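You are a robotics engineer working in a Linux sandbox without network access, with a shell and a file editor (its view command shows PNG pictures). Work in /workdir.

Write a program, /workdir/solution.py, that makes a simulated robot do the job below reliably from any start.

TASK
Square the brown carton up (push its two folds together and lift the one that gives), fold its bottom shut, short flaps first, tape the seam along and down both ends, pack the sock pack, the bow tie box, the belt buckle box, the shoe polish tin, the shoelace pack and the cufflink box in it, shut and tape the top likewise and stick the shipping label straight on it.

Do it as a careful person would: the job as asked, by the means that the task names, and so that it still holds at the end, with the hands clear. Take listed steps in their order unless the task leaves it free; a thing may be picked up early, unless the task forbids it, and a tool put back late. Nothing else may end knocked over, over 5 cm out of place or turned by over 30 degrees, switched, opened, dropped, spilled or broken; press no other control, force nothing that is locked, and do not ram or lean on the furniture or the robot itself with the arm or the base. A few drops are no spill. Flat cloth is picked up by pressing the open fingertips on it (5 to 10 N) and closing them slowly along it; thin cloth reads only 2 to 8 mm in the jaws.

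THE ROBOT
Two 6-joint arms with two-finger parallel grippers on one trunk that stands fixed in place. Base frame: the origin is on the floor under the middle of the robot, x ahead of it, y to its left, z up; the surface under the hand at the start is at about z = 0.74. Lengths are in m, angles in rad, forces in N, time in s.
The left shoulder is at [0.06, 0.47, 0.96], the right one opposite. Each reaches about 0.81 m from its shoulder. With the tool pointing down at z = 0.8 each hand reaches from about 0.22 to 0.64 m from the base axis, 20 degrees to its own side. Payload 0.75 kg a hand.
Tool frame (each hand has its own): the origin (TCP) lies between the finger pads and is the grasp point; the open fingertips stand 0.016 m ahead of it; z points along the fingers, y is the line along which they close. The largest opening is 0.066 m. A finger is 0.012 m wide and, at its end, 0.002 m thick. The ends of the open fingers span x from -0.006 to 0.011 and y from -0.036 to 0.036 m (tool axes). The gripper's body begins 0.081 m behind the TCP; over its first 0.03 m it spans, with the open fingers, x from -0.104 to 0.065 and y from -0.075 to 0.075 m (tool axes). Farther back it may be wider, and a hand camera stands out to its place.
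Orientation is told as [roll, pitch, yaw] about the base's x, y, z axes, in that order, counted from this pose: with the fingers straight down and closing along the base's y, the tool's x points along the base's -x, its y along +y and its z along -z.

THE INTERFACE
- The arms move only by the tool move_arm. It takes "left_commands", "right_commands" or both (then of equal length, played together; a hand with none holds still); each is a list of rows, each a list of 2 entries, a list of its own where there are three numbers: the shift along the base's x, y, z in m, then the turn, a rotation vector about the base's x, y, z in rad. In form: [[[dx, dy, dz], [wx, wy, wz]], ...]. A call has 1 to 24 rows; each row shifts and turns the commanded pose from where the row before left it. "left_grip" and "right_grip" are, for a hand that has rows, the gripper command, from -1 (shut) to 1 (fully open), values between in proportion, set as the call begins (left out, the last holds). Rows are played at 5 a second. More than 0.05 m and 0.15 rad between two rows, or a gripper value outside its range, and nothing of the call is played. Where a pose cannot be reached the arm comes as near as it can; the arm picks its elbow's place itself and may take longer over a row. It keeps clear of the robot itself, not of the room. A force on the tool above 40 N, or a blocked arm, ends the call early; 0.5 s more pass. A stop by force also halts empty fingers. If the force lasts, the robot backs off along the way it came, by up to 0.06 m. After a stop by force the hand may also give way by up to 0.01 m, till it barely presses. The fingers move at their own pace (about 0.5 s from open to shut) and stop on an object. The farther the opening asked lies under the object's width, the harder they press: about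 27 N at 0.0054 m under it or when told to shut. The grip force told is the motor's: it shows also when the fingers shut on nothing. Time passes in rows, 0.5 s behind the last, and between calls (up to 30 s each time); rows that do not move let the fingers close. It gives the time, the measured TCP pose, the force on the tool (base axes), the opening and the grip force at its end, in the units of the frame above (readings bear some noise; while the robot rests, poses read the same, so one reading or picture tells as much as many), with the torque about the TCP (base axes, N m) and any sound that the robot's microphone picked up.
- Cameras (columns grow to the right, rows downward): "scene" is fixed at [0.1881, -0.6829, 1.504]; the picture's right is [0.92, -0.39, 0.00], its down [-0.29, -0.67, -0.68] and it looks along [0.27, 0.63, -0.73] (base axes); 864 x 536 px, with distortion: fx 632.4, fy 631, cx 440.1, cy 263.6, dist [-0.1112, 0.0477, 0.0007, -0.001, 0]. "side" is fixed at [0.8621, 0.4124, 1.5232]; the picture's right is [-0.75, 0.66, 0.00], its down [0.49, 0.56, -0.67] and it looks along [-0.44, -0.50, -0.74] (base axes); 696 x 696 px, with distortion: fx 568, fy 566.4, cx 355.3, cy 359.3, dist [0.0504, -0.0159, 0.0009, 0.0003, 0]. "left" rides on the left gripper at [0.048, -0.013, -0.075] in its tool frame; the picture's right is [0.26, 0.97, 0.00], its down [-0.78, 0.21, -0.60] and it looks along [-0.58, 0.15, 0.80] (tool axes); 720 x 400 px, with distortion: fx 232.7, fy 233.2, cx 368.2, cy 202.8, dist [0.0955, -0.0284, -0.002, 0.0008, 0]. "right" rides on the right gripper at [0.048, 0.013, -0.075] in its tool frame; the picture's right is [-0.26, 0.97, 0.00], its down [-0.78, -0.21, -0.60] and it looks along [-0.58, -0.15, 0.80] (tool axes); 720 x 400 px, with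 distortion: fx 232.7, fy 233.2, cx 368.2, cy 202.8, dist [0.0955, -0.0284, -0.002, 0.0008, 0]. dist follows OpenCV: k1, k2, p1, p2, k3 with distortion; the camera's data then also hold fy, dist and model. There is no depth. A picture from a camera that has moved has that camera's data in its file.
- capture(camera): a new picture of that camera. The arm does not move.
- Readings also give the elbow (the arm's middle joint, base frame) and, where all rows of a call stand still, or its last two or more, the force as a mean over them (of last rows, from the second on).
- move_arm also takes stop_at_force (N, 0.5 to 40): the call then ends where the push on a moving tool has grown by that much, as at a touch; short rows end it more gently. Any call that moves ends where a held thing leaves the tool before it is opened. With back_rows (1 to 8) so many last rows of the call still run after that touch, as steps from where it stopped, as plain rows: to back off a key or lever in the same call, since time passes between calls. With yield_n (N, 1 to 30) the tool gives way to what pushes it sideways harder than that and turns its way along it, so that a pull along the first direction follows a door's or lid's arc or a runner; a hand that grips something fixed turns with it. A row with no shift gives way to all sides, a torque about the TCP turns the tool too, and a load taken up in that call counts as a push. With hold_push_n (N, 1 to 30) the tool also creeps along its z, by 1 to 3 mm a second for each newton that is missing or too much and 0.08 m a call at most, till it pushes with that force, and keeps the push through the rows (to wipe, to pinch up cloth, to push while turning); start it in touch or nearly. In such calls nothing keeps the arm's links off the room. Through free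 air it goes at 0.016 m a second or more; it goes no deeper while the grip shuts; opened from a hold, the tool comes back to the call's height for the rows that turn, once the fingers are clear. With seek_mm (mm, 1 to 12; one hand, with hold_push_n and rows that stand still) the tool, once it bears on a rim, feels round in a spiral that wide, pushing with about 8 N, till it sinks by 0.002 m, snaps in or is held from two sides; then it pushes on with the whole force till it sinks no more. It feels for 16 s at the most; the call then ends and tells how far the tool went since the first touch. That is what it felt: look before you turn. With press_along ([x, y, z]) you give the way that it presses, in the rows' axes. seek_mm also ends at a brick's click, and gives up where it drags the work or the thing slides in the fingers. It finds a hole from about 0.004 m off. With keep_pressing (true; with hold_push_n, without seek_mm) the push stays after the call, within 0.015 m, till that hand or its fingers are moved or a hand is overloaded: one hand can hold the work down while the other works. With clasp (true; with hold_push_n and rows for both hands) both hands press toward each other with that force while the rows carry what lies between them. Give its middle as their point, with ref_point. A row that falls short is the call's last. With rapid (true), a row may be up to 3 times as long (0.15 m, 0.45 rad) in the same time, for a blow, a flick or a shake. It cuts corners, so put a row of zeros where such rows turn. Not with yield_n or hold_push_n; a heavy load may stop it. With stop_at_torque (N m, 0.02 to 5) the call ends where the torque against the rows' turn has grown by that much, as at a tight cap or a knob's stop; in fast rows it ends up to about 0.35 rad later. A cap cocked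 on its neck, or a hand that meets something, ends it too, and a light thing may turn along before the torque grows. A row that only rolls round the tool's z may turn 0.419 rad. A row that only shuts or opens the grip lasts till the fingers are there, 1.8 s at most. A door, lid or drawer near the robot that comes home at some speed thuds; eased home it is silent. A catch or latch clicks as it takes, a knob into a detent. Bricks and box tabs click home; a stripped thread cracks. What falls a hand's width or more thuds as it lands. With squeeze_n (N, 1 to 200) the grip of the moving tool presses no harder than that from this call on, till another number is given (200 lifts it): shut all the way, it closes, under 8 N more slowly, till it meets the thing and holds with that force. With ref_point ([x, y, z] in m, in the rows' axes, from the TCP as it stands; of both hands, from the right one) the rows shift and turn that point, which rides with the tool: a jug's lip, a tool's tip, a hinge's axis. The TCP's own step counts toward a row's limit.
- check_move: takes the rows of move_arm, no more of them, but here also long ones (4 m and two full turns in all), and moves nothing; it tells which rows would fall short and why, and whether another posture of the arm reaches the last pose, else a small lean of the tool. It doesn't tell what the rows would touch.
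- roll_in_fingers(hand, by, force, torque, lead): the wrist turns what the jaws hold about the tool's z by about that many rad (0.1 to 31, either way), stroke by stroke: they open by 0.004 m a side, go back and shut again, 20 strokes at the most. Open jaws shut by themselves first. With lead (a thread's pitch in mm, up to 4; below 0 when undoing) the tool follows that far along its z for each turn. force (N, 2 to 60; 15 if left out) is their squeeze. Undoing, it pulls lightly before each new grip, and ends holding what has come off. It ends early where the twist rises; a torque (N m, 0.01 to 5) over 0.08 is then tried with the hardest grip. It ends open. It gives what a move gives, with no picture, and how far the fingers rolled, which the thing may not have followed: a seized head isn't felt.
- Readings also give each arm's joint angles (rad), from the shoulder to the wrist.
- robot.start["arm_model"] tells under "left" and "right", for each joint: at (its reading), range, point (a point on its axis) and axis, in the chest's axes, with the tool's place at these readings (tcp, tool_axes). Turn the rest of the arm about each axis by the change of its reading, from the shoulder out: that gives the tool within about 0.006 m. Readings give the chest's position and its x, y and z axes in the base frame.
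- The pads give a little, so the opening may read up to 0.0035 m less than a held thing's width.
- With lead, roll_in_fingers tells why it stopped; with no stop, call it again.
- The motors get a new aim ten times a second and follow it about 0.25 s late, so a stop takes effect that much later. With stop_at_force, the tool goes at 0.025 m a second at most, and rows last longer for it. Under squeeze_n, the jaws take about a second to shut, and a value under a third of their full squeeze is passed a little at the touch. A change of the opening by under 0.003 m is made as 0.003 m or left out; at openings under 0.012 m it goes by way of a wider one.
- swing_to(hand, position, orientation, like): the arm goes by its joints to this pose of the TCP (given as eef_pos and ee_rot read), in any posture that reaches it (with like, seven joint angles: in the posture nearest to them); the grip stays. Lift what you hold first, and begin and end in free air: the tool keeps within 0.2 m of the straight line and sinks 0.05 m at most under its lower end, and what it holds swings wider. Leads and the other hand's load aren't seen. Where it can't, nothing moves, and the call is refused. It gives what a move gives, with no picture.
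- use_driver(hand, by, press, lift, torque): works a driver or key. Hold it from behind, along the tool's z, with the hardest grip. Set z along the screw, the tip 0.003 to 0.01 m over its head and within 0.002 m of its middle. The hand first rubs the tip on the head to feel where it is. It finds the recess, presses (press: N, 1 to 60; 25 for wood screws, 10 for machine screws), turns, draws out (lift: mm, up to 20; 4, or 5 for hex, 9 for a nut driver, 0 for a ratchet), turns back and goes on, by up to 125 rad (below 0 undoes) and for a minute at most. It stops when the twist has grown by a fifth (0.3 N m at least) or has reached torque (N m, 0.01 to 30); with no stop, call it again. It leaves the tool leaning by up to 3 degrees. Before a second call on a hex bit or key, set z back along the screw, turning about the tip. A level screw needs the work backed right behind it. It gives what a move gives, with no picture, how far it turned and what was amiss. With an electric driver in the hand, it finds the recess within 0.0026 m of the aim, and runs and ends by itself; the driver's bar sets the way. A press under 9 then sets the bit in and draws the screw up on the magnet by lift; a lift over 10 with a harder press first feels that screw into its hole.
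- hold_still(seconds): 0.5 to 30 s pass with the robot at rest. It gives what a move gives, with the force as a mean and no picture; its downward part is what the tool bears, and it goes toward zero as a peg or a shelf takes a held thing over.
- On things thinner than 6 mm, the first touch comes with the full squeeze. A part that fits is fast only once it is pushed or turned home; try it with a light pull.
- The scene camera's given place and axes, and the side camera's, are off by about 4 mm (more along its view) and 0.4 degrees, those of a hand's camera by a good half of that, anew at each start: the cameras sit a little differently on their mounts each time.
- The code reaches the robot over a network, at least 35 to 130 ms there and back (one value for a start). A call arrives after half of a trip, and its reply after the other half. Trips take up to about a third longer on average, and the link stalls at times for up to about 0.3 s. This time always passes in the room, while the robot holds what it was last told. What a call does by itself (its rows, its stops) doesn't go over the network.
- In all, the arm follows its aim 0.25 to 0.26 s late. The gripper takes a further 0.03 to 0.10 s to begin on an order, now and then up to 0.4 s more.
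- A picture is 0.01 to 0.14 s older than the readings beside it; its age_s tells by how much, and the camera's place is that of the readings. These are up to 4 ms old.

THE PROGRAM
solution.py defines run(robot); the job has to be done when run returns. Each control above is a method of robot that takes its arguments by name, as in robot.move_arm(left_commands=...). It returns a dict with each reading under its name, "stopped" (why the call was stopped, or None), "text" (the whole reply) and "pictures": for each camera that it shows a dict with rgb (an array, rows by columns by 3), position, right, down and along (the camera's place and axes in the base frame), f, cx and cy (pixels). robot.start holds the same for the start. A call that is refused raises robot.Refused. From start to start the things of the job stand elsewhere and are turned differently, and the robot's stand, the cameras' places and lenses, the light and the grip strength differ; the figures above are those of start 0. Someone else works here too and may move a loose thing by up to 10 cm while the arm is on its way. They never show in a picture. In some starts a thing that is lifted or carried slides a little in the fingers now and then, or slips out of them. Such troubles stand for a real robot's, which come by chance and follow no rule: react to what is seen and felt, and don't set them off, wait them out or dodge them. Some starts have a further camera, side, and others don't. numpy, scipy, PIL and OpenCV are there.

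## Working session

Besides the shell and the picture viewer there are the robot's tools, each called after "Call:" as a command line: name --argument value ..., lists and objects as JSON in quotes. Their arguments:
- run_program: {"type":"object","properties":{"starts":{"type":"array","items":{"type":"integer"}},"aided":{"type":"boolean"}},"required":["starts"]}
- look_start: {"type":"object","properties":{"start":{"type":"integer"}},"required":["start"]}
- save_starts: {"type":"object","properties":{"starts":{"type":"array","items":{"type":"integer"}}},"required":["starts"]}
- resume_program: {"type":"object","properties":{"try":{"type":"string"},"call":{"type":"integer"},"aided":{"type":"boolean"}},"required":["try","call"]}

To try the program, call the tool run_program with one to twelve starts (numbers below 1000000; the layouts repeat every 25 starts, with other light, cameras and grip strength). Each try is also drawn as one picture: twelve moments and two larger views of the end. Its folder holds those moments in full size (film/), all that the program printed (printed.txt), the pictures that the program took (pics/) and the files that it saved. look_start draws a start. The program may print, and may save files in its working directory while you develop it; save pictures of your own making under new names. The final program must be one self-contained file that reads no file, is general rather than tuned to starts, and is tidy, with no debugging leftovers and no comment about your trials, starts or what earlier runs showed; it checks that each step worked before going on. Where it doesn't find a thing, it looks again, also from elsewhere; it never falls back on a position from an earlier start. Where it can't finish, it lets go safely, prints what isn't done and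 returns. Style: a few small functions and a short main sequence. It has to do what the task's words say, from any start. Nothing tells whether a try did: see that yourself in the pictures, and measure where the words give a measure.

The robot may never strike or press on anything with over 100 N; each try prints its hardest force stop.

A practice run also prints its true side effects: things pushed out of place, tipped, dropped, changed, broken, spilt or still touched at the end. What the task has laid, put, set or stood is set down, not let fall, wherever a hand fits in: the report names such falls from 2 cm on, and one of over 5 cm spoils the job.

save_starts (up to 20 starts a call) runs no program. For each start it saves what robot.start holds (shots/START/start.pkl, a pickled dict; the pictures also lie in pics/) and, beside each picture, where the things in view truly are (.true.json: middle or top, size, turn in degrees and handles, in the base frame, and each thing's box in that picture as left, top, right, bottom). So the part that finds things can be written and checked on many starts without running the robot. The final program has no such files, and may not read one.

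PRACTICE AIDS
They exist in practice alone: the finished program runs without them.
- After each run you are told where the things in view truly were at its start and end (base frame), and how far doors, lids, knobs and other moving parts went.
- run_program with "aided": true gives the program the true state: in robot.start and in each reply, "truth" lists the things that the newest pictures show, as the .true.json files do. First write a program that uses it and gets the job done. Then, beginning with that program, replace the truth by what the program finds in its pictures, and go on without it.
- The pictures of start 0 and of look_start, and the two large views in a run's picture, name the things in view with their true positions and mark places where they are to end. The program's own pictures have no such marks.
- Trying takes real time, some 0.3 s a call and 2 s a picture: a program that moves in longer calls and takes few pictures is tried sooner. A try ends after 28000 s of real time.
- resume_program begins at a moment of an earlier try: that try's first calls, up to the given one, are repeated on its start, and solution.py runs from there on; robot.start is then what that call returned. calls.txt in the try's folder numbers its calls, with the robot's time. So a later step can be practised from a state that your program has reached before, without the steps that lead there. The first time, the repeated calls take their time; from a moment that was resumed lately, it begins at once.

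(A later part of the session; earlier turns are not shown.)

```bash
cd /workdir && cat src/e_things.py src/i_flaps.py src/k_label.py
```

```text
SECTION='The things of the job'
LONG=0.24; SHORT=0.17; TALL=0.106; FLAP=0.085; BOARD=0.0035; FLAT=rad(2.2)
class Carton:
    """The carton, lying on a long wall or upright. Its place is that of the middle of its walls; its flaps are those at the
    end to be worked on, in degrees inward, and at the other end they stand straight until that end is sealed."""
    def __init__(s,place,upright=False,sealed=False,corner=np.pi/2):
        s.place=np.array(place,float); s.upright=upright; s.sealed=sealed; s.corner=corner; s.flaps=np.zeros(4)
    def rim(s): return TALL+(BOARD if s.sealed else FLAP+0.001)
    def at(s,point,M=np.eye(3)):
        """A pose given from the middle of the upper rim, with x across the seam and y along it."""
        K=rz(s.place[2]); return spot(s.place,s.rim())+K@point,K@M
    def state(s): return np.r_[s.place,s.corner,rad(s.flaps)]
    def boards(s,state=None):
        """The four walls and the eight flaps as solids."""
        state=s.state() if state is None else state; K=rz(state[2])@ry(s.upright*np.pi/2); across=np.array([0,-np.cos(state[3]),np.sin(state[3])])*SHORT/2
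        middle=spot(state,s.rim()-TALL/2 if s.upright else BOARD+across[2]); folds=[-across-Y*LONG/2,-across+Y*LONG/2,across+Y*LONG/2,across-Y*LONG/2]; boards=[]
        for k in range(4):
            a,b=folds[k],folds[(k+1)%4]; along=unit(b-a); inward=np.cross(X,along); wall=(a+b-inward*BOARD)/2; half=TALL/2-k%2*0.004
            boards.append((wall,X,along,[half,norm(b-a)/2,BOARD/2]))
            for end,angle in ((-1,state[4+k]),(1,s.sealed*np.pi/2)):
                out=end*X*np.cos(angle)+inward*np.sin(angle); boards.append((wall+end*half*X+out*FLAP/2,out,along,[FLAP/2,norm(b-a)/2-0.002-k%2*0.001,BOARD/2]))
        return [(middle+K@centre,K@np.column_stack([x,y,np.cross(x,y)]),np.array(half)) for centre,x,y,half in boards]
    def find(s,views,corner_range,flap_range):
        """Take the carton's state from the views and tell how much card that explains, or 0 if its outline does not fit.
        The ranges tell by how many degrees its folds may have changed."""
        def parts(x): return [(CARD,list(map(corners,s.boards(np.r_[x,s.state()[len(x):]]))))]
        n=4 if corner_range>10 else 3
        guesses=[s.state()[:n]]+[np.r_[*s.place[:2],heading,s.corner][:n] for heading in s.place[2]+rad([-40,-20,20,40])]
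        guesses+=[np.r_[xy,guess[2:]] for guess in guesses for view in views for xy in view.blobs(CARD,s.boards()[3][0][2]-TABLE,0.012,0.3)]
        for view in views: view.ignore([])
        state=np.r_[match(views,parts,guesses,[0.015,0.015,0.1,0.2][:n],1)[0],s.state()[n:]]
        for k in range(4,8):
            changes=np.arange(-1,1.1,0.25)*rad(flap_range); scores=[agreement(views,parts(state+np.eye(8)[k]*change))[0]-300*abs(change) for change in changes]
            state[k]+=changes[np.argmax(scores)]
        sigma=np.r_[0.02,0.02,0.1,rad([min(corner_range,8)]+[min(flap_range,8)]*4)]; state,share=fit_outline(state,sigma,lambda x:(s.boards(x),views),(20,12,7,4,3))
        if share<0.5: return 0
        s.place,s.corner,s.flaps=state[:3],state[3],np.degrees(state[4:]); return max(agreement(views,parts(state))[0],1)
class Thing:
    """Something that lies on the table and is known by the paints of its parts."""
    place=None
    def frame(s,place=None):
        place=s.place if place is None else place; return spot(place),rz(place[2])
    def solids(s,place=None):
        p,K=s.frame(place); return [(p+K@middle,K,half) for middle,_,half in s.blocks]
    def painted(s,place):
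        p,K=s.frame(place); return [(paint,[p+points@K.T for points in hulls]) for paint,hulls in s.parts]
    def fit(s,views,allowed):
        """The place that fits the views best, among the allowed ones, and how well."""
        spots={tuple((xy/0.02).round()):xy for view in views for xy in view.blobs(*s.patch) if allowed(xy)}; spots=sorted(spots.values(),key=lambda xy:-s.patch_score(views,xy))[:4]
        guesses=[(*xy,heading) for xy in spots for heading in s.headings]+([] if s.place is None else [s.place])
        if not guesses: return None,0
        place,_=match(views,s.painted,guesses,[0.005,0.005,0.1]); return match(views,s.painted,[place]+[(*place[:2],heading) for heading in s.headings],[0.003,0.003,0.1])
    def patch_score(s,views,xy): return agreement(views,[(s.patch[0],[drum(spot(xy,s.patch[1]),0.016,0)])])[0]
    def find(s,views,others,edge,reach=np.inf):
        """Take the thing's place from the views, if they show it beyond the table's edge and within reach of where it was."""
        def allowed(xy): return edge+0.005<xy[0]<0.72 and (s.place is None or norm(xy-s.place[:2])<reach)
        for view in views: view.ignore(others)
        place,share=s.fit(views,allowed); found=share>0.3 and allowed(place[:2])
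        if found: s.place=place
        return found
class Gun(Thing):
    """The tape gun. Its place is that of its roll, with x along the handle to the front; `roller` is from there."""
    name='tape gun'; home=None; patch=BLUE,0.053,0.001,0.008; headings=np.arange(0,6.2,0.26); roller=np.array([0.103,-0.059,0.029])
    parts=[(BLUE,[corners(block([-0.192,-0.036,0.013],[-0.062,-0.014,0.045]))]),(ORANGE,[drum(Z*0.029,0.0535,0.024)])]+[(BLUE,[drum(Z*0.053,0.037,0.001)])]*2
    blocks=[block([-x,-y,0],[x,y,0.056]) for x,y in ((0.054,0.022),(0.04,0.04),(0.022,0.054))]+[block([-0.195,-0.04,0],[-0.04,-0.01,0.047]),block([0.03,-0.072,0],[0.115,-0.03,0.058])]
class Label(Thing):
    """The label on its feeder. Its place is that of its middle, with x pointing away from its free end."""
    name='label'; skew=None; size=np.array([0.114,0.076]); height=0.075; patch=WHITE,height,0.002,0.012; headings=np.arange(0,6.2,0.35)
    blocks=[block([-0.034,-0.059,0],[0.086,0.059,height]),block([*-size/2,height-0.001],[*size/2,height+0.001])]
    parts=[(DARK,[corners(blocks[0])])]+[(LIGHT,[corners(blocks[1])])]*2
class Good(Thing):
    """One of the things to pack, with the stack (row) that it goes on and how far the hand tilts to get it there."""
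    def __init__(s,name,paint,size,row,tilt):
        s.name=name; s.paint=paint; s.row=row; s.tilt=rad(tilt); s.round='tin' in name; s.lay(size)
    def lay(s,size):
        """Take the thing to lie with this length, width and height."""
        s.size=np.array(size); s.blocks=[(Z*size[2]/2,np.eye(3),s.size/2)]; s.patch=s.paint,size[2],size[0]*size[1]/8,0.012
        hull=drum(Z*size[2]/2,size[0]/2,size[2]/2) if s.round else corners(s.blocks[0])
        s.parts=[(s.paint,[hull[1::2]*[0.75,0.52,1] if s.paint==PRINT else hull])]
        s.headings=[0] if s.round else np.arange(0,3.1,0.26)
    def fit(s,views,allowed):
        place,share=super().fit(views,allowed); return s.by_outline(views,place) if s.paint==PRINT and share>0.2 else place,share
    def by_outline(s,views,place):
        """The place close by at which the top is brighter than what shows beside it, along most of its outline."""
        rim=np.array([np.roll([side,along],axis) for axis in (0,1) for side in (-1,1) for along in np.linspace(-0.85,0.85,8)])
        places=place+np.mgrid[-0.012:0.013:0.002,-0.012:0.013:0.002,0:3.14:0.06].reshape(3,-1).T; turned=np.exp(1j*places[:,2:]); score=0
        def ring(out):
            xy=places[:,:2]@[[1],[1j]]+turned*((rim*s.size[:2]/2+out*np.trunc(rim))@[1,1j]); return np.column_stack([xy.real.ravel(),xy.imag.ravel(),np.full(xy.size,TABLE+s.size[2])])
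        rings=ring(-0.0015),ring(0.0015)
        for view in sorted(views,key=lambda view:agreement([view],s.painted(place)))[-4:]:
            inside,outside=(view.sample(np.log(view.colour[:,:,1]),points) for points in rings); score+=ramp(inside-outside,0,0.06).reshape(len(places),-1).sum(1)
        return places[np.argmax(score)]
    def take_width(s,width):
        """If the jaws have found it as wide as it should be high, it has tipped on to its side."""
        if abs(width-s.size[2])<0.004 and not s.round: s.lay(s.size[[0,2,1]])
def shopping_list():
    """The goods in the order in which they build two low stacks."""
    return [Good('bow tie box',(0,10,0.3,0.9,0.15,9),[0.085,0.048,0.026],-1,15),Good('sock pack',(186,12,0.22,0.9,0.15,9),[0.085,0.05,0.038],1,14),
            Good('shoelace pack',(47,6,0.42,1.1,0.3,9),[0.075,0.034,0.02],-1,11),Good('belt buckle box',PRINT,[0.056,0.05,0.024],1,8),
            Good('cufflink box',(225,8,0.28,0.9,0.15,9),[0.05,0.044,0.03],-1,6),Good('shoe polish tin',(135,22,0.18,0.9,0.1,9),[0.053,0.053,0.022],1,5)]
SECTION='Folding the flaps'
NOTE='The force (N) that a fingertip needs to bend a flap.'
CREASE={'long':5.5,'short':4.0}
def on_flap(box,out,angle,M,face=1):
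    """Fingertip pose on the flap of the wall that faces `out`, on its outer or inner face, and the way to push it."""
    tilt=rad(angle); normal=face*(np.sin(tilt)*Z+np.cos(tilt)*out); hinge=out*[SHORT+BOARD,LONG+BOARD,0]/2-Z*0.004*abs(out[1])
    point=hinge+np.interp(angle,[0,90,130],[0.064,0.052,0.045])*(np.cos(tilt)*Z-np.sin(tilt)*out)+normal*BOARD/2
    return box.at(*poke(point,normal,M)),-rz(box.place[2])@normal
def flap_step(box,kind,hand,angle,effort=0):
    """Pose and push of one hand while both bend a pair of flaps."""
    def by_angle(*values): return np.interp(angle,[0,90,160],values)
    if kind=='long': M=attitude(170,-0.7,-0.42) if hand=='left' else attitude(-10,0.55,0.3)
    else: M=attitude(90,0,-by_angle(0.45,0.25,-0.06)) if hand=='left' else attitude(-90,by_angle(0.45,0.1,0),by_angle(0.3,0.25,-0.04))
    pose,way=on_flap(box,-SIDE[hand]*(X if kind=='long' else Y),angle,M); return pose,way*effort*CREASE[kind]
def fold(job,kind,rest,deepest):
    """Bend a pair of flaps from their rest to an angle, a hand on each, and let them spring back."""
    rig=job.rig; box=job.box; first=rest-(25 if kind=='long' else 35); angles=np.r_[rest+np.array([-18,-11,-4,4]),np.linspace(rest+12,deepest,round((deepest-rest)/10))]
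    for hand,arm in rig.arms.items():
        way=[flap_step(box,kind,hand,angle)[0] for angle in np.linspace(first,deepest,12)]; travel(rig,arm,[raised(arm,way[0],0.05)]+way,job.around(),1 if (hand,kind)==('left','short') else -1)
    rig.go(**{hand:flap_step(box,kind,hand,first)[0] for hand in SIDE})
    rig.servo(**{hand:[flap_step(box,kind,hand,angle,np.interp(angle-rest,[-4,12,22],[0,0.7,1])) for angle in angles] for hand in SIDE}); rig.wait(4)
    rig.left.relax(); rig.right.relax(); back={hand:[flap_step(box,kind,hand,angle)[0] for angle in np.arange(deepest-12,deepest*0.4,-15)] for hand in SIDE}
    rig.go(0.012,**{hand:way+[raised(rig.arms[hand],way[-1],0.06)] for hand,way in back.items()}); box.flaps[int(kind=='short')::2]=0.58*deepest
def flap_pinch(box,angle,lift=0):
    """The right hand's pose that pinches the nearer long flap from above."""
    bent=ry(rad(angle)); return box.at(bent@Z*(0.055+lift)-X*(SHORT+BOARD)/2,bent@attitude(-90,0,0.35))
def carry_and_spread(job):
    """Carry the open carton by a flap to where both hands can work on it, and bend its long flaps outward."""
    rig=job.rig; left,right=rig.left,rig.right; box=job.box; there=Carton(BENCH,True,box.sealed); near,far=box.flaps[::2]; shift=BENCH-box.place; shift[2]=wrap(shift[2],np.pi)
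    way=[flap_pinch(box,near,0.06),flap_pinch(box,near)]+[up(flap_pinch(Carton(box.place+shift*part,True,box.sealed),near),0.012) for part in np.linspace(0,1,7)]+[flap_pinch(there,near)]
    travel(rig,right,way+[flap_pinch(there,-40)],job.around(),0); rig.go(right=way[1]); rig.settle(right)
    if rig.grip(right,-1)>0.0008:
        rig.go(0.012,right=way[2:]); rig.settle(right); box.place=BENCH.copy()
        def inside(angle): return on_flap(box,X,angle,attitude(-90,-0.3,-0.5),-1)
        travel(rig,left,[raised(left,inside(far+35)[0],0.05)]+[inside(angle)[0] for angle in (far+35,0,-40)],job.around(),-1); rig.go(0.012,left=[inside(far+35)[0],inside(far+15)[0]])
        steps=list(zip(np.linspace(near,-40,6),np.linspace(far,-40,6),[0,2,3.2,3.7,4.1,4.5]))
        rig.servo(left=[(inside(angle)[0],inside(angle)[1]*force) for _,angle,force in steps],right=[(flap_pinch(box,angle),-inside(0)[1]*force) for angle,_,force in steps])
        left.relax(); right.relax(); rig.go(left=[inside(angle)[0] for angle in (-30,-20,0,15)],right=[flap_pinch(box,angle) for angle in (-32,-25,-21,-21)]); box.flaps[::2]=-18
    rig.grip(right,0); rig.go(left=raised(left,left.pose(),0.05),right=back_off(right.pose(),0.06))
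def set_up(job):
    box=job.box; clear(job,[])
    for _ in range(3):
        carry_and_spread(job); job.look_at_box(6,20)
        if norm((box.place-BENCH)*[1,1,0.15])<0.025 and box.flaps[::2].max()<-7: return
    raise Trouble('the carton could not be set up for folding')
def shut_flaps(job):
    """Fold the short flaps, so far that they stay flat, and then the long ones."""
    box=job.box
    for _ in range(3):
        fold(job,'short',0,160); job.look_at_box(6,10); fold(job,'long',box.flaps[::2].min(),90); job.look_at_box(4,60)
        if box.flaps[::2].min()>38: return
        set_up(job)
    raise Trouble('the flaps would not fold shut')
SECTION='The label'
PINCH=0.014; BESIDE=0.042
def label_grasp(label,spin,flip,pitch,back=0,lift=0):
    """The left hand's pose at the label's free end, or some way back from it."""
    p,K=label.frame(); M=K@ry(pitch)@rz(spin)@tool(X,flip*Z); return p+K@[PINCH-label.size[0]/2-back,0,label.height+lift]-M@TIP,M
def label_lay(box,spin,flip,slope,back=0):
    """The left hand's pose while the label's far end rests in its place beside the seam and the label has that slope."""
    free=(Label.size[0]-PINCH)*0.985; M=rz(-np.pi/2)@ry(rad(31)/np.cos(spin)**0.5)@rz(spin)@tool(X,flip*Z)
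    tip=np.array([BESIDE,free*np.cos(rad(slope))-Label.size[0]/2+back,BOARD/2+0.003+free*np.sin(rad(slope))+0.3*back]); return box.at(tip-M@TIP,M)
def take_label(job):
    """Draw the label off its feeder; returns the spin and the flip of the grasp."""
    rig=job.rig; left=rig.left; label=job.label; travel(rig,left,PARK,job.around()); job.look_for(label,left,True); stacked=stack(job.around(label))
    def way(*grip): return [label_grasp(label,*grip,*step) for step in ((0.04,0),(0.02,0),(0,0),(0.01,0.002),(0.04,0.012),(0.07,0.06),(0.08,0.12))]
    def merit(grip): return min(room_for(left,pose,stacked,-0.3) for pose in way(*grip)[::2])-0.01*abs(grip[0])-0.01*grip[2]
    grip=max([(spin,flip,pitch) for spin in rad(np.arange(-60,61,15)) for flip in (1,-1) for pitch in rad([18,28,38])],key=merit)
    if merit(grip)<-0.015: raise Trouble('there is no room to take the label')
    poses=way(*grip); travel(rig,left,poses,job.around(),-0.3); rig.settle(left); rig.steer(left=poses[1:3]); rig.settle(left); rig.grip(left,-1); rig.go(0.01,left=poses[3:])
    left.held=np.array([[0,0,0.05,0.045],[0,-0.02*grip[1],0.09,0.045]]); return grip[:2]
def dab_pose(box,x,y,height=0): return box.at(*poke(np.array([BESIDE+x,y,BOARD/2+height]),Z,attitude(0,0.55,0.15)))
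def dab(job,x,y):
    """Press the right fingertips on the label at a point given from its middle."""
    rig=job.rig; rig.right.push=NO_PUSH; rig.go(right=up(rig.right.pose(),0.012)); rig.steer(right=[dab_pose(job.box,x,y,0.01)])
    rig.right.push=-7*Z; rig.go(right=[dab_pose(job.box,x,y)]*3)
def lay_label(job,grip):
    """Lower the label on to the carton from its far end, pin it there, let go and dab it down all over."""
    rig=job.rig; left,right=rig.left,rig.right; box=job.box; way=[label_lay(box,*grip,slope) for slope in (42,32,22,12,7)]
    travel(rig,left,[up(way[0],0.03)]+way,job.around(job.label)); rig.settle(left); rig.steer(left=way); left.let_go()
    travel(rig,right,[dab_pose(box,0,-0.045,0.04),dab_pose(box,0,-0.045),dab_pose(box,0,0.05)],job.around(job.label),-1); dab(job,0,-0.045); dab(job,0,-0.02)
    rig.grip(left,-0.75); left.relax(); rig.go(0.005,left=[label_lay(box,*grip,7,0.06),up(label_lay(box,*grip,7,0.06),0.04)]); job.park(left)
    for y in np.linspace(-0.046,0.046,5):
        for x in (-0.024,0,0.024): dab(job,x,y)
    right.relax(); rig.go(right=up(right.pose(),0.05))
def label_skew(job):
    """By how many degrees the label on the carton is off the line of the seam, or None if it does not show there."""
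    rig=job.rig; job.look_at_box(1,1); box=job.box; views=look(rig,rig.right,box.at(X*BESIDE)[0],SPYING,job.around()); job.park()
    def model(x): return [(LIGHT,[corners((*box.at(np.array([x[0],x[1],BOARD/2]),rz(x[2])),np.r_[Label.size[::-1]/2,0]))])]
    (across,along,skew),share=match(views+[rig.shoot('scene')],model,[(BESIDE,0,0)],[0.005,0.005,0.05])
    return np.degrees(abs(skew)) if share>0.5 and np.hypot(across-BESIDE,along)<0.04 else None
def stick_label(job):
    for _ in range(3):
        if job.label.skew is None: lay_label(job,take_label(job)); job.label.skew=label_skew(job)
    if job.label.skew is None: raise Trouble('the label does not show on the carton')
    if job.label.skew>5: raise Trouble(f'the label sits {job.label.skew:.0f} degrees askew')
```

```bash
cd /workdir && cat rows; ./rows 078_start1 1312 1385 | cut -c1-170 | head -90
```

```text
#!/bin/bash
# rows RUN A B [q]: log rows
cd /workdir; awk -v a=$2 -v b=$3 '{n=($1=="##"||$1=="!!"||$1=="#t")?$2:$1; if(n+0>0)c=n+0} c>=a&&c<=b' $(ls -d runs/$1*|tail -1)/log.txt | { [ -z "$4" ] && sed 's/ q \[[^]]*\]//' || cat; } | tr -s ' ' | sed 's/\[ /[/g;s/ \]/]/g;s/0\.\([0-9]\)/.\1/g;s/push \[-\?0\. -\?0\. -\?0\.\] //;s/ rot \[[^]]*\]//' | cut -c1-${W:-150}
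1312 capture scene
## 1312 box 152399 U .85 2s [.384 -.077] 54.6 c90 [-14 -1 -18 2] ERR [0 -2 1] .6 | ([.434, -.004, .795], -36.0, 90) wall 90 bot 90 . 90 . top -18 1 -1
## STEP 9 pack the goods at call 1312 1166s
1313 m l at [.133 .76 1.025] err [-3 -6 -1] w .0645 F [-.1, .9, 1.2]
1314 m l at [.611 .357 .939] err [-2 -4 2] w .0645 F [-11.8, 1.9, -2.1]
1315 m l at [.594 .296 .853] err [-2 -4 3] w .0645 F [-11.6, 2.0, .7]
1316 capture left
1317 capture scene
## 1317 bow tie box True .79 .1s [.624 .273 2.373] ERR [-1 -2] -1
1318 m l at [.62 .274 .801] err [-2 -2 3] w .0645 F [-12.5, 3.8, 2.0]
1319 m l at [.621 .271 .769] err [-1 -4 1] w .0645 F [3.6, -.6, 3.5]
1320 m l at [.623 .28 .767] err [1 5 -1] w .0645 F [-11.7, 3.9, 2.3]
1321 m l at [.622 .276 .766] err [0 1 -1] w .0645 F [-13.2, 3.8, 2.9]
1322 m l at [.622 .276 .765] err [0 1 -2] w .0645 F [15.5, -4.2, -5.0]
1323 m l at [.621 .275 .765] err [-1 0 -2] w .0525 F [5.6, -1.5, -3.6]
1324 m l at [.621 .275 .766] err [-1 0 -2] w .0464 F [7.9, -1.5, -1.0]
1325 m l at [.621 .273 .838] err [-1 -2 0] w .0464 F [-1.5, 1.5, -5.6]
## 1325 take .4188790204786391 bow tie box 0s
1326 m l at [.502 .062 1.215] err [-1 -4 1] w .0464 F [-.4, 1.4, -5.5]
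1327 m l at [.362 -.1 .986] err [-4 -2 -1] w .0464 F [1.6, -2.9, 3.7]
1328 m l at [.363 -.102 .887] err [-3 -4 2] w .0464 F [2.3, -2.8, 3.6]
1329 m l at [.362 -.1 .809] err [-3 -2 2] w .0464 F [1.1, -3.6, 2.5]
1330 m l at [.364 -.098 .784] err [-1 0 0] w .0464 F [1.5, -4.0, 2.3]
1331 m l at [.364 -.098 .782] err [-2 1 -2] w .0623 F [-1.9, 1.3, 2.4]
1332 m l at [.364 -.101 .989] err [-1 -3 2] w .0623 F [-.1, 1.3, -4.8]
## 1332 set_down True bow tie box 0s
1333 m l at [.365 -.101 .993] err [-1 -2 5] w .0 F [2.4, -3.3, -4.1]
1334 m l at [.586 .478 .901] err [-2 -2 2] w .0 F [12.5, -.4, -1.3]
1335 m l at [.56 .46 .846] err [-3 -4 2] w .0 F [2.2, -.4, 3.6]
1336 m l at [.561 .458 .819] err [-2 -7 5] w .0 F [1.8, -1.4, 6.3]
1337 m l at [.561 .453 .802] err [-2 -11 2] w .0 F [-4.4, -5.5, 8.7]
1338 m l at [.56 .466 .786] err [-3 2 -8] push [-0. -0. -5.] w .0 F [1.3, -1.2, 6.2]
1339 m l at [.561 .472 .785] err [-1 8 -1] push [-0. -0. -5.] w .0 F [-8.2, -.6, 17.7]
1340 m l at [.585 .472 .785] err [4 0 0] push [-0. -0. -5.] w .0 F [-14.9, -2.3, 14.4]
1341 m l at [.599 .474 .785] err [0 -6 0] push [-0. -0. -5.] w .0 F [-15.5, -3.3, 15.0]
1342 m l at [.619 .478 .785] err [1 -9 0] push [-0. -0. -5.] w .0 F [-16.1, -4.5, 14.5]
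1343 m l at [.612 .493 .835] err [-6 5 -9] w .0 F [-.7, 1.5, -11.2]
## 1343 slide True 1s
## 1343 free_up True sock pack 1s
1344 capture left
1345 capture scene
## 1345 sock pack True .79 .2s [.63 .485 -.006] ERR [-1 -2] -0
1346 m l at [.618 .489 .849] err [1 1 5] w .0659 F [8.0, 1.4, -2.9]
1347 m l at [.608 .517 .939] err [-2 -3 4] w .0659 F [9.3, .5, -2.7]
1348 m l at [.595 .54 .906] err [-2 -3 1] w .0659 F [.9, -1.1, 3.7]
1349 m l at [.587 .481 .864] err [-3 -4 2] w .0659 F [1.3, 1.1, 3.6]
1350 capture left
1351 capture scene
## 1351 sock pack True .81 .1s [.628 .485 -.012] ERR [-3 -2] -1
1352 m l at [.635 .475 .833] err [9 -9 23] w .0654 F [-9.3, -1.5, 13.6]
1353 m l at [.626 .477 .787] err [1 -8 8] w .0651 F [-2.0, -3.7, 18.9]
1354 m l at [.631 .481 .787] err [5 -4 8] w .0646 F [-16.4, -7.0, 24.5]
1355 m l at [.631 .481 .787] err [6 -3 7] w .064 F [-1.7, -7.1, 3.7]
1356 m l at [.631 .481 .787] err [6 -3 7] w .0638 F [4.9, -7.7, 31.1]
1357 m l at [.629 .496 .783] err [4 11 3] w .0551 F [6.4, -3.1, 26.4]
1358 m l at [.629 .496 .783] err [4 11 3] w .0547 F [4.8, -3.0, 28.0]
1359 m l at [.624 .486 .852] err [-2 1 3] w .0 F [-.6, .5, -4.9]
1360 m l at [.625 .485 .855] err [-1 1 5] w .066 F [4.8, .2, -3.5]
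1361 m l at [.588 .484 .865] err [-1 -1 3] w .066 F [11.3, -.3, -3.2]
1362 capture left
1363 capture scene
## 1363 sock pack True .86 .2s [.63 .513 -.022] ERR [-3 -3] 1
1364 m l at [.588 .508 .865] err [-3 -1 3] w .066 F [-11.0, .2, .3]
1365 capture left
1366 capture scene
## 1366 sock pack True .85 .2s [.63 .513 -.019] ERR [-3 -3] 1
1367 m l at [.627 .513 .82] err [0 0 10] w .066 F [-13.7, -1.4, 9.2]
1368 m l at [.641 .5 .811] err [13 -13 31] w .0649 F [-9.8, -4.5, 23.8]
1369 m l at [.643 .504 .819] err [15 -8 39] w .0659 F [-4.7, .4, 5.2]
 !! 1369 ['stopped in row 1 (left hand): the force on the tool passed its limit at 40 N (the readings are from after the stop); the commanded pose is 
1370 m l at [.645 .503 .82] err [2 -2 1] w .054 F [12.4, .8, -3.7]
1371 m l at [.645 .502 .82] err [2 -2 1] w .0 F [12.0, 1.8, -4.6]
1372 m l at [.644 .502 .82] err [1 -3 1] w .066 F [7.1, .5, -3.6]
1373 m l at [.592 .507 .868] err [1 -3 6] w .066 F [11.8, .1, -2.6]
1374 capture left
1375 capture scene
## 1375 sock pack True .87 .2s [.63 .513 -.029] ERR [-3 -2] 0
1376 s l at [.587 .51 .866] err [-3 -1 4] w .066 F [4.9, -.5, -1.9]
1377 capture left
1378 capture scene
## 1378 sock pack True .86 .2s [.63 .513 -.03] ERR [-3 -2] 0
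1379 m l at [.627 .511 .819] err [-1 -2 9] w .0654 F [-16.1, -3.8, 9.8]
1380 m l at [.629 .503 .806] err [2 -10 26] w .066 F [-4.2, -.4, -1.7]
 !! 1380 ['stopped in row 3 (left hand): the force on the tool passed its limit at 40 N (the readings are from after the stop); the commanded pose is 
1381 m l at [.631 .504 .815] err [2 1 9] w .054 F [.8, -.4, -5.5]
1382 m l at [.632 .503 .817] err [3 0 11] w .0 F [1.5, -.1, -4.3]
1383 m l at [.633 .503 .818] err [4 0 12] w .066 F [5.4, .5, -3.9]
1384 m l at [.596 .513 .88] err [6 3 18] w .066 F [12.2, 1.0, -2.0]
1385 capture left
```

```bash
cd /workdir && grep -h -B1 "meet the robot" runs/*/log.txt | cut -c1-230 | head -40; grep -h "refused" runs/*/log.txt | cut -c1-200 | sed 's/^[0-9]* //' | sort | uniq -c | sort -rn | head
```

```text
60 l at [0.322 0.126 0.858] err [-1 10 28] rot [-11 -10  -1] F [-1.4, 4.1, 6.3] w 0.0 q [ 1.2   0.66  2.37  0.72 -1.44 -1.66]
   !! ["left hand out of reach, approached as far as the arm can: row 1 (row 1: the arm would meet the robot's body; short by 0.004 m and 0.0 rad)"]
61 l at [0.323 0.121 0.858] err [-22  69  28] rot [ -21  -13 -307] F [-1.9, 5.3, 5.8] w 0.0 q [ 1.21  0.67  2.35  0.73 -1.44 -1.66]
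   !! ["left hand out of reach, approached as far as the arm can: row 1 (row 1: the arm would meet the robot's body; short by 0.016 m and 0.017 rad)"]
--
67 l at [0.301 0.163 0.861] err [-66 119  31] rot [ -30  -20 -759] F [-0.4, 3.3, 5.2] w 0.0 q [ 0.98  0.66  2.6   0.2  -1.65 -1.55]
   !! ["left hand out of reach, approached as far as the arm can: row 2 (row 2: the arm would meet the robot's body; short by 0.011 m and 0.07 rad)"]
--
70 l at [0.26  0.217 0.864] err [-63 116  35] rot [ -49  -31 -705] F [2.8, -2.3, 1.1] w 0.0 q [ 0.45  0.72  2.73 -0.77 -1.79 -1.79]
   !! ["left hand out of reach, approached as far as the arm can: row 7 (row 7: the arm would meet the robot's body; short by 0.006 m and 0.035 rad)"]
--
73 l at [0.26  0.217 0.864] err [-123  172   35] rot [  -39   -44 -1274] F [1.4, -2.8, -0.8] w 0.0 q [ 0.45  0.72  2.73 -0.78 -1.79 -1.79]
   !! ["left hand out of reach, approached as far as the arm can: row 1 (row 1: the arm would meet the robot's body; short by 0.015 m and 0.035 rad)"]
--
76 l at [0.26  0.216 0.865] err [-63 119  35] rot [ -46  -42 -723] F [10.2, -0.1, 5.2] w 0.0 q [ 0.46  0.72  2.73 -0.75 -1.8  -1.8 ]
   !! ["left hand out of reach, approached as far as the arm can: row 1 (row 1: the arm would meet the robot's body; short by 0.004 m and 0.0 rad)", 'the left forearm leant on something, up to 18 N']
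--
79 l at [0.259 0.216 0.865] err [-137  164   36] rot [  -34   -56 -1352] F [7.9, -0.7, 3.7] w 0.0 q [ 0.46  0.72  2.73 -0.76 -1.8  -1.8 ]
   !! ["left hand out of reach, approached as far as the arm can: row 1 (row 1: the arm would meet the robot's body; short by 0.015 m and 0.035 rad)", 'the left forearm leant on something, up to 13 N']
--
82 l at [0.259 0.216 0.865] err [-64 123  36] rot [ -46  -41 -754] F [8.7, -1.6, 4.3] w 0.0 q [ 0.46  0.72  2.73 -0.76 -1.8  -1.8 ]
   !! ["left hand out of reach, approached as far as the arm can: row 1 (row 1: the arm would meet the robot's body; short by 0.012 m and 0.017 rad)", 'the left forearm leant on something, up to 13 N']
--
85 l at [0.254 0.214 0.864] err [-152  151   34] rot [  -37   -44 -1378] F [2.2, -3.0, -1.4] w 0.0 q [ 0.46  0.72  2.73 -0.79 -1.79 -1.8 ]
   !! ["left hand out of reach, approached as far as the arm can: row 2 (row 2: the arm would meet the robot's body; short by 0.019 m and 0.07 rad)", 'the left forearm leant on something, up to 15 N']
--
88 l at [0.254 0.214 0.864] err [-69 113  34] rot [ -47  -28 -729] F [1.9, -2.3, -2.2] w 0.0 q [ 0.46  0.72  2.73 -0.79 -1.79 -1.8 ]
   !! ["left hand out of reach, approached as far as the arm can: row 1 (row 1: the arm would meet the robot's body; short by 0.012 m and 0.017 rad)", 'the left forearm leant on something, up to 6 N']
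--
439 r at [ 0.431 -0.174  0.875] err [0 0 1] felt [ 2.2  1.7 -6.3] rot [7 1 4] w 0.0 q [0.29 0.85 1.43 1.17 1.64 1.43] F [11.4, 3.5, -6.3]
   !! ["left hand out of reach, approached as far as the arm can: row 1 (row 1: the arm would meet the robot's body; short by 0.008 m and 0.017 rad)"]
--
451 l at [0.162 0.021 0.904] err [-34 -22  28] felt [-8.9 74.   8.6] rot [-504  394   48] w 0.0 q [ 1.63  0.35  2.27 -2.11  0.99 -0.02] F [-0.5, 7.2, 6.7]
   !! ["left hand out of reach, approached as far as the arm can: row 3 (row 3: the arm would meet the robot's body; short by 0.006 m and 0.07 rad)"]
452 l at [0.162 0.021 0.904] err [-34 -22  28] felt [-9.4 75.5  9.1] rot [-503  393   47] w 0.0 q [ 1.63  0.35  2.27 -2.11  0.99 -0.03] F [-1.0, 6.4, 6.6]
   !! ["left hand out of reach, approached as far as the arm can: row 1 (row 1: the arm would meet the robot's body; short by 0.009 m and 0.087 rad)"]
453 l at [0.162 0.021 0.904] err [-34 -22  28] felt [-9.4 75.6  9.2] rot [-503  393   47] w 0.0 q [ 1.63  0.35  2.27 -2.11  0.99 -0.03] F [-2.2, 7.4, 5.9]
   !! ["left hand out of reach, approached as far as the arm can: row 1 (row 1: the arm would meet the robot's body; short by 0.01 m and 0.087 rad)"]
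454 l at [0.162 0.021 0.905] err [-34 -22  29] felt [-10.   77.5   9.1] rot [-502  392   45] w 0.0 q [ 1.63  0.35  2.27 -2.11  0.99 -0.03] F [-1.2, 5.7, 5.9]
   !! ["left hand out of reach, approached as far as the arm can: row 1 (row 1: the arm would meet the robot's body; short by 0.009 m and 0.087 rad)"]
     13 !! refused swing_to it found no way there; nothing moved
```

```bash
cd /workdir && cat dev/look.py | head -30; grep -n -B3 -A2 "meet the robot" runs/078_start0/log.txt | cut -c1-210 | head -24; grep -n -B2 -A1 "meet the robot" runs/078_start1/log.txt | cut -c1-210 | head -10; DRAW=1 COLS=2 W=700 python3 dev/look.py 078_start1 9 1377 1378
```

```text
"""look.py RUN STEP calls... : pictures of a run with the job's things (from checkpoint STEP) drawn in"""
exec(open('/workdir/dev/lib.py').read())
run,step=sys.argv[1:3]; job=restore(run,step); S={s[0]:s for s in shots(run)}; ims=[]
for c in sys.argv[3:]:
    a,*b=map(int,c.split('-'))
    for n in range(a,(b or [a])[0]+1):
        if n in S:
            v=view_of(job.rig,S[n]); im=sketch(v,[corners(b) for b in job.around()[len(job.clutter):]] if os.environ.get('DRAW') else []); cv2.putText(im,str(n),(5,25),0,0.8,(0,255,255),2); ims.append(cv2.resize(im,(720,400)))
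montage(ims,int(os.environ.get('COLS',3)),int(os.environ.get('W',520)))
194-## 159 take 0.8377580409572782 cufflink box 1s
195-160 m l at [0.352 0.239 0.901] err [1 4 2] rot [-4 -1 -1] push [0. 0. 0.] w 0.0498 q [ 1.1   0.14  2.37 -1.44  0.9   2.32] F [5.2, -5.7, -3.5]
196-161 m l at [0.255 0.324 0.833] err [6 0 3] rot [ 12  -7 -18] push [0. 0. 0.] w 0.0498 q [ 1.28  0.18  2.6  -1.1   0.95  2.69] F [2.0, -1.5, 0.4]
197:   !! 161 ["left hand out of reach, approached as far as the arm can: row 4 (row 4: the arm would meet the robot's body; short by 0.008 m and 0.017 rad)"]
198-162 !! refused swing_to it found no way there; nothing moved
199-163 m l at [0.255 0.325 0.832] err [5 1 2] rot [ 11  -6 -11] push [0. 0. 0.] w 0.0498 q [ 1.28  0.18  2.6  -1.1   0.95  2.69] F [0.9, -1.3, -0.7]
200:   !! 163 ["left hand out of reach, approached as far as the arm can: row 1 (row 1: the arm would meet the robot's body; short by 0.007 m and 0.017 rad)"]
201-164 !! refused swing_to it found no way there; nothing moved
202-165 m l at [0.255 0.325 0.832] err [5 1 2] rot [ 12  -5 -10] push [0. 0. 0.] w 0.0498 q [ 1.28  0.18  2.6  -1.1   0.96  2.69] F [0.9, -1.1, 0.4]
203:   !! 165 ["left hand out of reach, approached as far as the arm can: row 1 (row 1: the arm would meet the robot's body; short by 0.006 m and 0.017 rad)"]
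204-166 !! refused swing_to it found no way there; nothing moved
205-167 m l at [0.254 0.325 0.832] err [5 1 2] rot [ 12  -5 -12] push [0. 0. 0.] w 0.0498 q [ 1.28  0.18  2.6  -1.1   0.95  2.69] F [2.3, -1.1, -0.9]
206:   !! 167 ["left hand out of reach, approached as far as the arm can: row 1 (row 1: the arm would meet the robot's body; short by 0.007 m and 0.017 rad)"]
207-## TROUBLE 167 Unreachable('the left arm is held up on its way') do>square>make_room>clear><genexpr>>g>put_aside>g>set_down>travel
208-168 s l at [0.272 0.301 0.835] err [0 1 0] rot [ 5 -6 -1] push [0. 0. 0.] w 0.0498 q [ 1.26  0.23  2.51 -1.12  0.98  2.7 ] F [-1.7, 4.8, 1.8]
--
1104-895 m l at [0.336 0.021 0.952] err [ 4  2 -4] rot [ 3 -1  6] push [ 0.  0. -9.] w 0.0 q [ 0.95  0.33  1.58  0.28  0.75 -1.27] F [7.2, -4.4, 12.5]
1105-896 m r at [0.026 0.101 1.001] err [-2 -3  6] rot [ 7 -5  8] push [0. 0. 0.] w 0.0228 q [ 1.99  0.83  0.93 -1.24  1.53  0.55] F [8.5, -16.6, -5.2]
1106-897 m r at [0.027 0.101 1.001] err [ 52  93 -14] rot [ 7 -5  5] push [0. 0. 0.] w 0.0228 q [ 1.99  0.83  0.93 -1.24  1.53  0.55] F [3.1, -4.9, -4.0]
1107:   !! 897 ["right hand out of reach, approached as far as the arm can: row 1 (row 1: the arm would meet the robot's body; short by 0.016 m and 0.017 rad)"]
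1108-898 m l at [0.332 0.023 1.007] err [-1  3  2] rot [ 4 -7  6] push [0. 0. 0.] w 0.0 q [ 0.96  0.26  1.49  0.24  0.9  -1.21] F [0.6, -1.0, -4.8]
1109-899 m l at [0.271 0.74  1.045] err [134 -27   9] rot [  11   96 -552] push [0. 0. 0.] w 0.0 q [-0.9  -0.46  2.21  0.04  0.73 -0.21] F [3.7, 4.8, 3.0]
1110-900 m l at [0.136 0.765 1.038] err [ 0 -2  2] rot [7 1 0] push [0. 0. 0.] w 0.0 q [-1.3  -0.61  2.35 -0.01  0.7   0.01] F [1.8, 4.4, 3.8]
1111-901 !! refused swing_to it found no way there; nothing moved
```

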